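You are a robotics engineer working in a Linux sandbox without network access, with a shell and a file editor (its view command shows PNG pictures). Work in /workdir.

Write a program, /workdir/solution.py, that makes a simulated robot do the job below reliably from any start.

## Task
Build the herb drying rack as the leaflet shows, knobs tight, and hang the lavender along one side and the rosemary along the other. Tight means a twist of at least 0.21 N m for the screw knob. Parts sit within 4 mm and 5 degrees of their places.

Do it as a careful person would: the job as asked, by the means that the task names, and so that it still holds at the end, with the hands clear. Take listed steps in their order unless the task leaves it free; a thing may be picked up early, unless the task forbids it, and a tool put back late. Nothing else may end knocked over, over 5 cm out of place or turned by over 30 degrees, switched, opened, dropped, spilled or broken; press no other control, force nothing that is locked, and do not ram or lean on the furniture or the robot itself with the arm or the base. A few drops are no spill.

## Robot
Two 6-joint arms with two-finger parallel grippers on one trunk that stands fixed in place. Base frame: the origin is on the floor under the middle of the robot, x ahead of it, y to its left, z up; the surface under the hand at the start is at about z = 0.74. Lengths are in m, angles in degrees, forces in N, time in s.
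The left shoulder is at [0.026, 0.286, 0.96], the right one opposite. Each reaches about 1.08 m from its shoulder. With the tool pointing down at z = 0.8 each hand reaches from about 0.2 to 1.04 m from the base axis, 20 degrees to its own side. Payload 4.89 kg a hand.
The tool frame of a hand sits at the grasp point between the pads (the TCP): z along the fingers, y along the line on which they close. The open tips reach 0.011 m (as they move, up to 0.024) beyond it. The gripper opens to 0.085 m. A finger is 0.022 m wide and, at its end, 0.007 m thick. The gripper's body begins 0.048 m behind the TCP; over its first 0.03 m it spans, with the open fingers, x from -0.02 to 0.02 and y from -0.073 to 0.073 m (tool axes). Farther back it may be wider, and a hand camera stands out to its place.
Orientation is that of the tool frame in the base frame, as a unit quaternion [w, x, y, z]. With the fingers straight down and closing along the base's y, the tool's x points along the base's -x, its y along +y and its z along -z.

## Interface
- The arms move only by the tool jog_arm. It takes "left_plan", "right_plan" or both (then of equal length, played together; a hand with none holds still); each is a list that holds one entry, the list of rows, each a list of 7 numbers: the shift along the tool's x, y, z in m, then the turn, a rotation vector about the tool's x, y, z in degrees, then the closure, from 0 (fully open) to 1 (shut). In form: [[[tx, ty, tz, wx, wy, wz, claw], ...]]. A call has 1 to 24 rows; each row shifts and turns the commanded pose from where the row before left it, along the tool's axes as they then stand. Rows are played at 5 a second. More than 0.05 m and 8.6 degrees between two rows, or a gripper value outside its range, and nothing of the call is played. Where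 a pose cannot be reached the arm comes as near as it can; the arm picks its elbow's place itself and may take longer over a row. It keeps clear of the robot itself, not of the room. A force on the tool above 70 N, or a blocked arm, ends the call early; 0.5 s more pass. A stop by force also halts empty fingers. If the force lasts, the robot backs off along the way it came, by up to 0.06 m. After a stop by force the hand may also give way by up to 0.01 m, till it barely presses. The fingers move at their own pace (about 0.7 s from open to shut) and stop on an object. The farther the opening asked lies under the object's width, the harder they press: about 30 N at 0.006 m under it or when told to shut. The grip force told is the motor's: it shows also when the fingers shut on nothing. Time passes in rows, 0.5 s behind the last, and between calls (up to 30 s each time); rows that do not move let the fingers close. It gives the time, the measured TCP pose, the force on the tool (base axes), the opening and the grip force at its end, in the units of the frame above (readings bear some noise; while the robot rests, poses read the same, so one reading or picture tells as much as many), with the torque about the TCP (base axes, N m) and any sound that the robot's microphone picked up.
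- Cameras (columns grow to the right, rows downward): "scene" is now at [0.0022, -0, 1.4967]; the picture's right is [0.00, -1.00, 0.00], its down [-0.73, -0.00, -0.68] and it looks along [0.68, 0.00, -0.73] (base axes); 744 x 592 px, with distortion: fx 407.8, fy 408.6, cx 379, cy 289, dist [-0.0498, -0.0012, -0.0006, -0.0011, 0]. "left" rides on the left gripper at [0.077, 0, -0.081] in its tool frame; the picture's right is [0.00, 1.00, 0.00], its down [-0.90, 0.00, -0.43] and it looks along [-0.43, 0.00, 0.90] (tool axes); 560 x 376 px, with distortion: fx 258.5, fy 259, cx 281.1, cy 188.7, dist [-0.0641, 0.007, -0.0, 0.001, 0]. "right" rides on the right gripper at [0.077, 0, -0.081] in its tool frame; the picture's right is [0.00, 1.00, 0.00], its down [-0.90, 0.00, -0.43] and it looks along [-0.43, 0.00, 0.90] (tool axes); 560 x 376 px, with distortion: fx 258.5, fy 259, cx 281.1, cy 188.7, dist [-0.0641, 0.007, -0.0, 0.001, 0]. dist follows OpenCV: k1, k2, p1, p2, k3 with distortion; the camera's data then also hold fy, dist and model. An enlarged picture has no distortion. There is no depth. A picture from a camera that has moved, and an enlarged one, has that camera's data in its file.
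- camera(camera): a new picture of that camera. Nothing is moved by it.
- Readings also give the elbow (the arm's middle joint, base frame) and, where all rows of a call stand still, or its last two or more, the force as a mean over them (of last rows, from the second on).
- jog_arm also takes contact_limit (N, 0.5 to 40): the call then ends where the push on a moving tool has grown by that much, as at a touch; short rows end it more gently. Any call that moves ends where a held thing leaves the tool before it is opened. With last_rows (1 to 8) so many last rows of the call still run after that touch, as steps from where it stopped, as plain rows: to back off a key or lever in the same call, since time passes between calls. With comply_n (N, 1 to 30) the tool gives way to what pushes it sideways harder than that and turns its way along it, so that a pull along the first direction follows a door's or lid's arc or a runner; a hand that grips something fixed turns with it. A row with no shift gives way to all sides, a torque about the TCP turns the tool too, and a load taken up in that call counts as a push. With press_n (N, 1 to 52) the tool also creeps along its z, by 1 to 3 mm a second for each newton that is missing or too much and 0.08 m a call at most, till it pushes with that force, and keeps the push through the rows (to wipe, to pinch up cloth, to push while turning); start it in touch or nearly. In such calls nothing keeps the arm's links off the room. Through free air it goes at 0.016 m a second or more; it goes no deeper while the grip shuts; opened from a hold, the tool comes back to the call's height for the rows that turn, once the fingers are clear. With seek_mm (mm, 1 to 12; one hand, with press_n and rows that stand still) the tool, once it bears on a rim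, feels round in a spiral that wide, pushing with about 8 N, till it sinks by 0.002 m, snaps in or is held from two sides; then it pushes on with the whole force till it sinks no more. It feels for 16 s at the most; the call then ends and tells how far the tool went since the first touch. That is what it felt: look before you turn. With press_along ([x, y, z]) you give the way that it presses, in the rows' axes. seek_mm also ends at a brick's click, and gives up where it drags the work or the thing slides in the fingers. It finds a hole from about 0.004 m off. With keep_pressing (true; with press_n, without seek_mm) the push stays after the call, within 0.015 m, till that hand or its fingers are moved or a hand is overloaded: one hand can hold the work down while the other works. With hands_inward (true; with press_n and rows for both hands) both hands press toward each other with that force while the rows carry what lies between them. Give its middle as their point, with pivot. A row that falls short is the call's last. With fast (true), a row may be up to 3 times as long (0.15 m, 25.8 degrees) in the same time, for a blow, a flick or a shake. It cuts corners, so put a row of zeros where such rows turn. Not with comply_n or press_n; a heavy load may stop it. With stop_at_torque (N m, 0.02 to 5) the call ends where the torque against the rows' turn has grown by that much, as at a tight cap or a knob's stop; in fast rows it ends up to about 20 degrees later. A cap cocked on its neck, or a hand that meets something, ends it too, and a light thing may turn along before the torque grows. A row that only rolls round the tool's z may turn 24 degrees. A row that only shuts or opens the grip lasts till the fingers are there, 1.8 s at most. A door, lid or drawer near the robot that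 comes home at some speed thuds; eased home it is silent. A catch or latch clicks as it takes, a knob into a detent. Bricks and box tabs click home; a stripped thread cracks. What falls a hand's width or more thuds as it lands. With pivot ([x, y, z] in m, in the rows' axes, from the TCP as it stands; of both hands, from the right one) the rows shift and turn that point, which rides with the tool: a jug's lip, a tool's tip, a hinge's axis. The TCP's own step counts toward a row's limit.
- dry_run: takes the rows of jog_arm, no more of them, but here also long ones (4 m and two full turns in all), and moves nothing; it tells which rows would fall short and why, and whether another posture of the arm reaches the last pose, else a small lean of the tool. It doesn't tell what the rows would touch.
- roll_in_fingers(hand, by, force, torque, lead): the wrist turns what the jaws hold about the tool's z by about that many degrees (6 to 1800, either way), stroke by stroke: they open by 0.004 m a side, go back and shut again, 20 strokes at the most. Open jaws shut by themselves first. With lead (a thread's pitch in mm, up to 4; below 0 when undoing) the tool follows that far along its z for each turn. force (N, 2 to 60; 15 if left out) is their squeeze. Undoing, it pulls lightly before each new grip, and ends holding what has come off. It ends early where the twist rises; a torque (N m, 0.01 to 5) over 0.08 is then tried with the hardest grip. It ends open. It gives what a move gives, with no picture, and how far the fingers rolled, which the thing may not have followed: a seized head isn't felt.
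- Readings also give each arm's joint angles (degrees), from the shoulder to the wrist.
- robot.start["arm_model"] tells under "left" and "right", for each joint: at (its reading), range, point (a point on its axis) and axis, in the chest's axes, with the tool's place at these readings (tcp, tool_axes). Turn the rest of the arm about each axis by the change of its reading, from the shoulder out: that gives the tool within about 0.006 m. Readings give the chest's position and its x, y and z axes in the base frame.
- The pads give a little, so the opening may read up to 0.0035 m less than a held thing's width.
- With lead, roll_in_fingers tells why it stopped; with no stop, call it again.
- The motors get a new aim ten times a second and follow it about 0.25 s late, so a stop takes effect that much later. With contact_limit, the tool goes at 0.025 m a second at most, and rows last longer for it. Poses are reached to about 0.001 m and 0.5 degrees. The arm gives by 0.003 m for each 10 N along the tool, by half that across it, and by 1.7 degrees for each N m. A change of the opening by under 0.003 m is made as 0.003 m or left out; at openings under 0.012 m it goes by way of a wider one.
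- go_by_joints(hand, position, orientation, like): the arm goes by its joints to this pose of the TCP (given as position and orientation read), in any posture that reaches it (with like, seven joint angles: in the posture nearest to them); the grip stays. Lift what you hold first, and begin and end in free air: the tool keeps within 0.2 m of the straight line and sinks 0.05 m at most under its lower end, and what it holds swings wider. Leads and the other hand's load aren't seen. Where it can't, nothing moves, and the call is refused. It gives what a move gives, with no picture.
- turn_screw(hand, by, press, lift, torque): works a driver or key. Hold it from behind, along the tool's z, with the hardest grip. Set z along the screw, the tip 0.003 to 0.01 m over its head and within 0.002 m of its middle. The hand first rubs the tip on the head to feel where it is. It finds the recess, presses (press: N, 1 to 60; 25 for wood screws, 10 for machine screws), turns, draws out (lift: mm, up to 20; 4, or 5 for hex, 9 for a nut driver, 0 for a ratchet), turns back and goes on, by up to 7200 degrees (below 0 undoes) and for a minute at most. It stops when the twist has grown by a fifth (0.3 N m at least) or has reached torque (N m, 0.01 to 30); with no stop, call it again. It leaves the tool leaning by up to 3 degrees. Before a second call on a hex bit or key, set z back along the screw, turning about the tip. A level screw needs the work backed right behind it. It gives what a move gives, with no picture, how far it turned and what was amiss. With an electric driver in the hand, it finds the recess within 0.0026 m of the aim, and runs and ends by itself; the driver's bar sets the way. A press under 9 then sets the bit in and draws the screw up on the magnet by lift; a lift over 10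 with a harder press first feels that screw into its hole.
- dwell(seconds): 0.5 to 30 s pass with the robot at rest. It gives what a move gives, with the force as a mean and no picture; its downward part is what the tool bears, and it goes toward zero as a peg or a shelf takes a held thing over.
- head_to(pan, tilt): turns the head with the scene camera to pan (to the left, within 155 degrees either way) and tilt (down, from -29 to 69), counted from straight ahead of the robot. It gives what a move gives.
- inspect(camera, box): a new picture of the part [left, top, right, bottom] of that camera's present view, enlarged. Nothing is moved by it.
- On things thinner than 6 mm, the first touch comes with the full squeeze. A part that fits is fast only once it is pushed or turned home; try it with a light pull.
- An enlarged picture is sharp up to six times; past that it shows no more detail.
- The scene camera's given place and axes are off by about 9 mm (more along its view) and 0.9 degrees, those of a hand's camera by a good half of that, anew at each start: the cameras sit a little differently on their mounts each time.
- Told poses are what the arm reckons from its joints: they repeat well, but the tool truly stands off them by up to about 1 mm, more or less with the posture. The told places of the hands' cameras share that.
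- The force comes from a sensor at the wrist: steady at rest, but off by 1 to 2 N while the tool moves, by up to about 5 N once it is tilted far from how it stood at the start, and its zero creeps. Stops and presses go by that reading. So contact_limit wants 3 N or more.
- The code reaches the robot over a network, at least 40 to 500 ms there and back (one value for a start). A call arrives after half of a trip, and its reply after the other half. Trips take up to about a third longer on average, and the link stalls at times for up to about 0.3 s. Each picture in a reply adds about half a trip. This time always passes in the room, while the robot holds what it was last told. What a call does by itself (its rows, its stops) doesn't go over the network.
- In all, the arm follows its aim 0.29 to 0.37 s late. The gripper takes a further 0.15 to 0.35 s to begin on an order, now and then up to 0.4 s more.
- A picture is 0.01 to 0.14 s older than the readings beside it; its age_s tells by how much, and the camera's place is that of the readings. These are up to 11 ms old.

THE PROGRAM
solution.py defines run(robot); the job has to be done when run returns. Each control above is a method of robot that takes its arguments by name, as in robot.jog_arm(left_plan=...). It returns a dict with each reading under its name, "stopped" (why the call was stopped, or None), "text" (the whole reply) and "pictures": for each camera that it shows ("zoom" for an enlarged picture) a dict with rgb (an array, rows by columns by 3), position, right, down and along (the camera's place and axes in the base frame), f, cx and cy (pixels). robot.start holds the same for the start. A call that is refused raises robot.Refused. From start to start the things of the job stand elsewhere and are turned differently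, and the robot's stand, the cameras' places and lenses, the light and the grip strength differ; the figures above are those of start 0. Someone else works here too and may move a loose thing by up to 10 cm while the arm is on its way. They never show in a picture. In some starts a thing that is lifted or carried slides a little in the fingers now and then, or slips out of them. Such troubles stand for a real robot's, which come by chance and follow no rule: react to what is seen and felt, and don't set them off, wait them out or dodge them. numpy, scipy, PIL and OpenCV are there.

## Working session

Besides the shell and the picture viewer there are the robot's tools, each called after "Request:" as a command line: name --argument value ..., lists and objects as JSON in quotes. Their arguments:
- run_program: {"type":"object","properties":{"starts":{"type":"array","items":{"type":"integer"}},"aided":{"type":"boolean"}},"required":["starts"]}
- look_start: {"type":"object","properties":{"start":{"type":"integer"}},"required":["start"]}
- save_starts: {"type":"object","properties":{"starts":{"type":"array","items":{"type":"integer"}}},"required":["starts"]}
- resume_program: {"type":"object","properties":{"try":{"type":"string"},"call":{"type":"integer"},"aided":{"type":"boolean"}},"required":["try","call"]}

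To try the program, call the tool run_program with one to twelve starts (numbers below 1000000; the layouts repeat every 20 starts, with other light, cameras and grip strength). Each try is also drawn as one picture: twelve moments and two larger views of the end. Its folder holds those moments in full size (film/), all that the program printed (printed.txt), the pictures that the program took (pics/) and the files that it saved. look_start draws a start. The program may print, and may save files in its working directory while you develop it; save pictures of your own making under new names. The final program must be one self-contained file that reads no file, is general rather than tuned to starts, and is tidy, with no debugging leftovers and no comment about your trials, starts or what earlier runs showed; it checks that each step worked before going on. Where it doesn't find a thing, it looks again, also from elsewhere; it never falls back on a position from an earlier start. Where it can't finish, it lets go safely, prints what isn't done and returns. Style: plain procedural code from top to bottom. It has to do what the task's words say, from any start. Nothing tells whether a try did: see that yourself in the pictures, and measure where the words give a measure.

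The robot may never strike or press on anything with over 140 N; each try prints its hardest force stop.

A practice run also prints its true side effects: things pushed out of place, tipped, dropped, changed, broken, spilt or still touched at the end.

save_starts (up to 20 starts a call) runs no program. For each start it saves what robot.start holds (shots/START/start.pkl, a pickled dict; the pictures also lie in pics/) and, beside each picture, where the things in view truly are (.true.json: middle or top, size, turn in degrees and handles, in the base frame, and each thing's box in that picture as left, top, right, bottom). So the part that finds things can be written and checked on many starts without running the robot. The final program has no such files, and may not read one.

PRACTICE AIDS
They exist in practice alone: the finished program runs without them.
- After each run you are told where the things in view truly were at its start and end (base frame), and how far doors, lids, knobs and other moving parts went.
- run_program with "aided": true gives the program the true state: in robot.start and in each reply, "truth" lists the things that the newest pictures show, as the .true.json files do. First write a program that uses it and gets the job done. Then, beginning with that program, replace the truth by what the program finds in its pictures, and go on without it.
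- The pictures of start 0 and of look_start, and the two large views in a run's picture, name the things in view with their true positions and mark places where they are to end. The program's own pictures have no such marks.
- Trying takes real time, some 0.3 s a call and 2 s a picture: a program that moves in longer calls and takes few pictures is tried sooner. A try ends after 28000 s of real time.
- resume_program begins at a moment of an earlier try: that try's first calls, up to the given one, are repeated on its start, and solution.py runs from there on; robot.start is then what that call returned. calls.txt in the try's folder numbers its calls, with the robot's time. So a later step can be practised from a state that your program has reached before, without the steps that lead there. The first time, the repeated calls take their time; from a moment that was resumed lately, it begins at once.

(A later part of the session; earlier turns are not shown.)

View /tmp/s258.png

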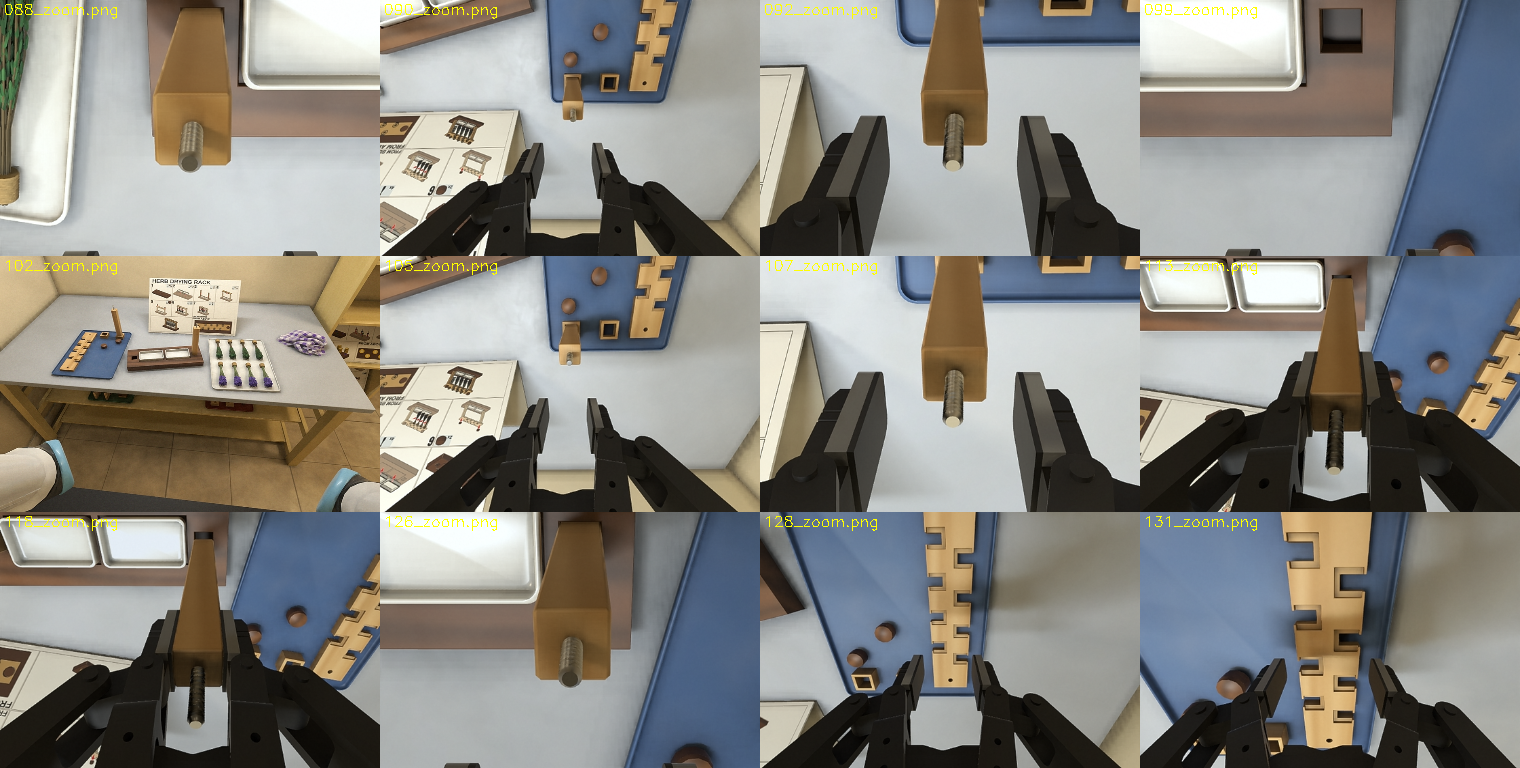

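View /tmp/s270.png

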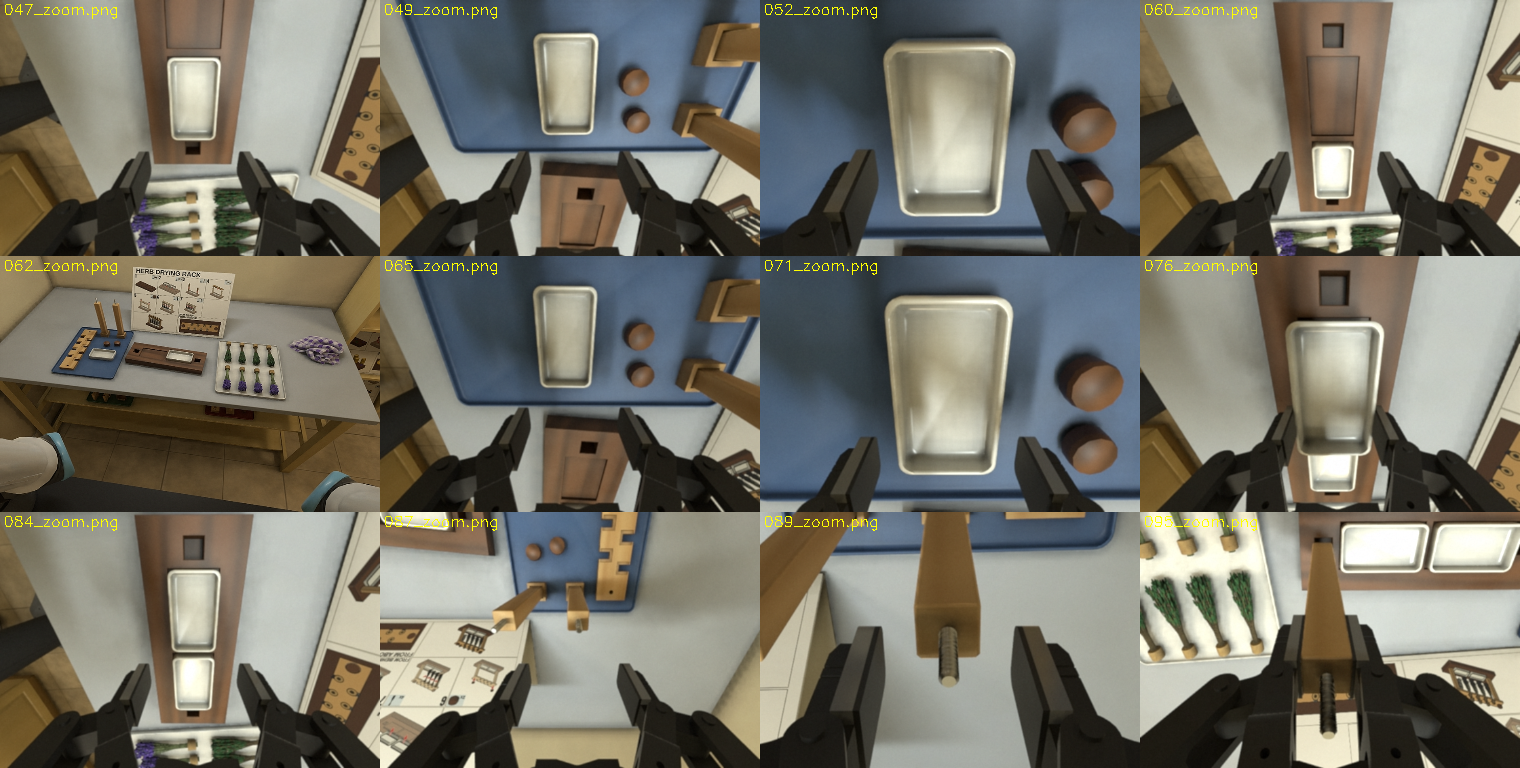

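```bash
cd /workdir && python3 - <<'E'
import cv2,numpy as np,os
rows=[]
for s,ns in ((256,[5,17,19,22,24]),(257,[14,48,51,53,56]),(260,[17,48,51,53,56])):
    ims=[]
    for n in ns:
        im=cv2.resize(cv2.imread(f'runs/071_start{s}/pics/{n:03d}_zoom.png'),(380,256));cv2.putText(im,f'{s}/{n}',(3,14),0,.5,(0,255,255),1);ims.append(im)
    rows.append(np.hstack(ims))
cv2.imwrite('/tmp/sd.png',np.vstack(rows))
E
```

```text
(no output)
```

View /tmp/sd.png

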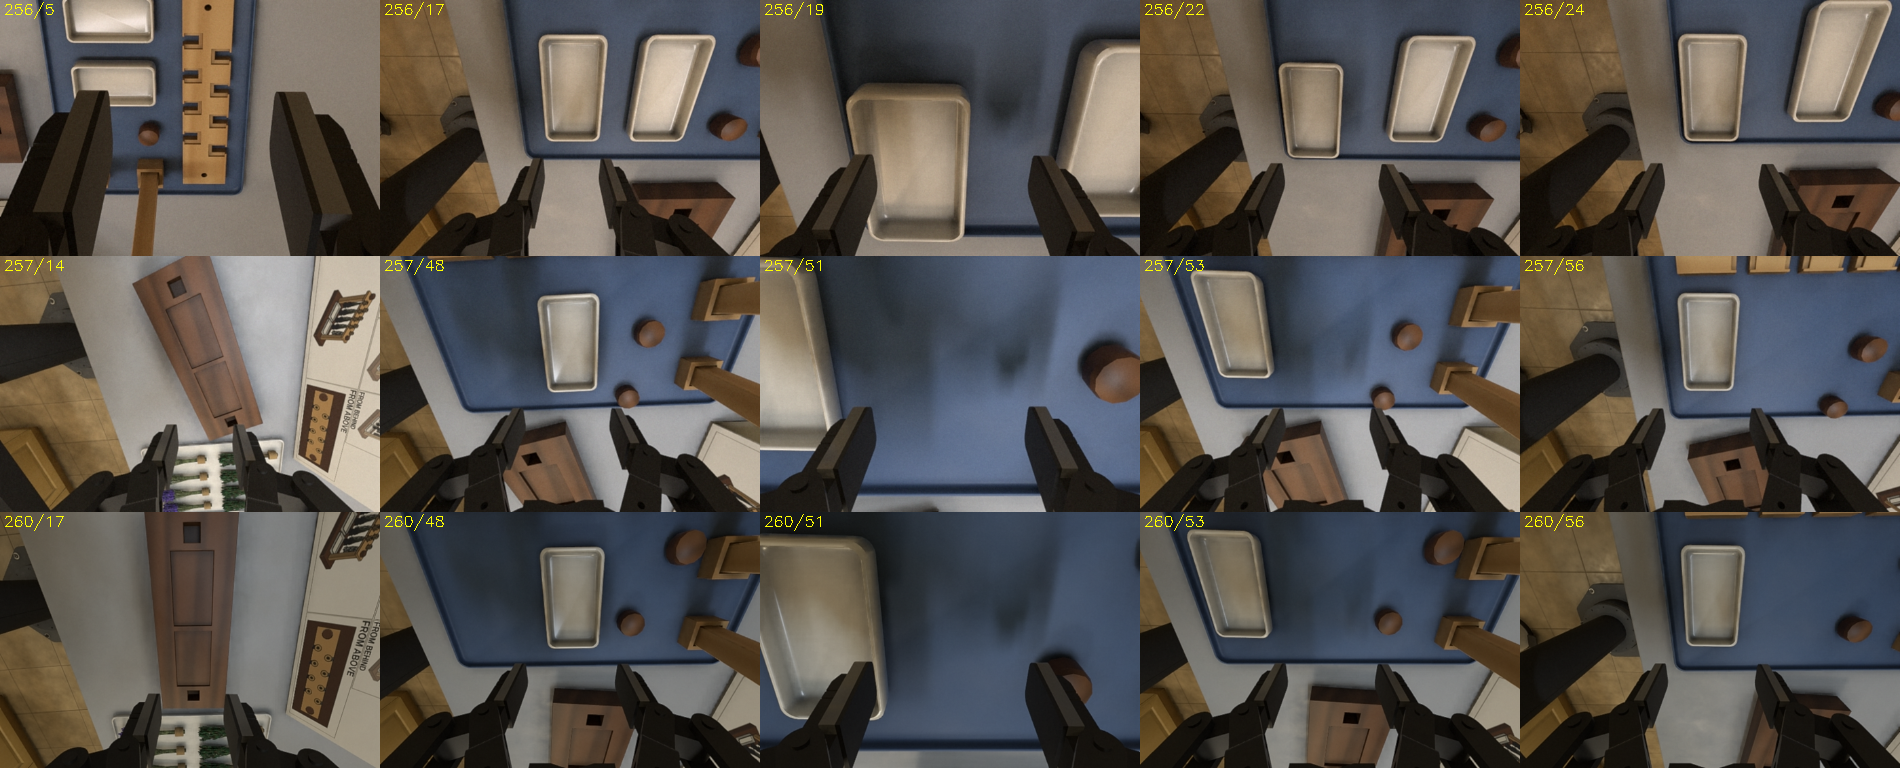

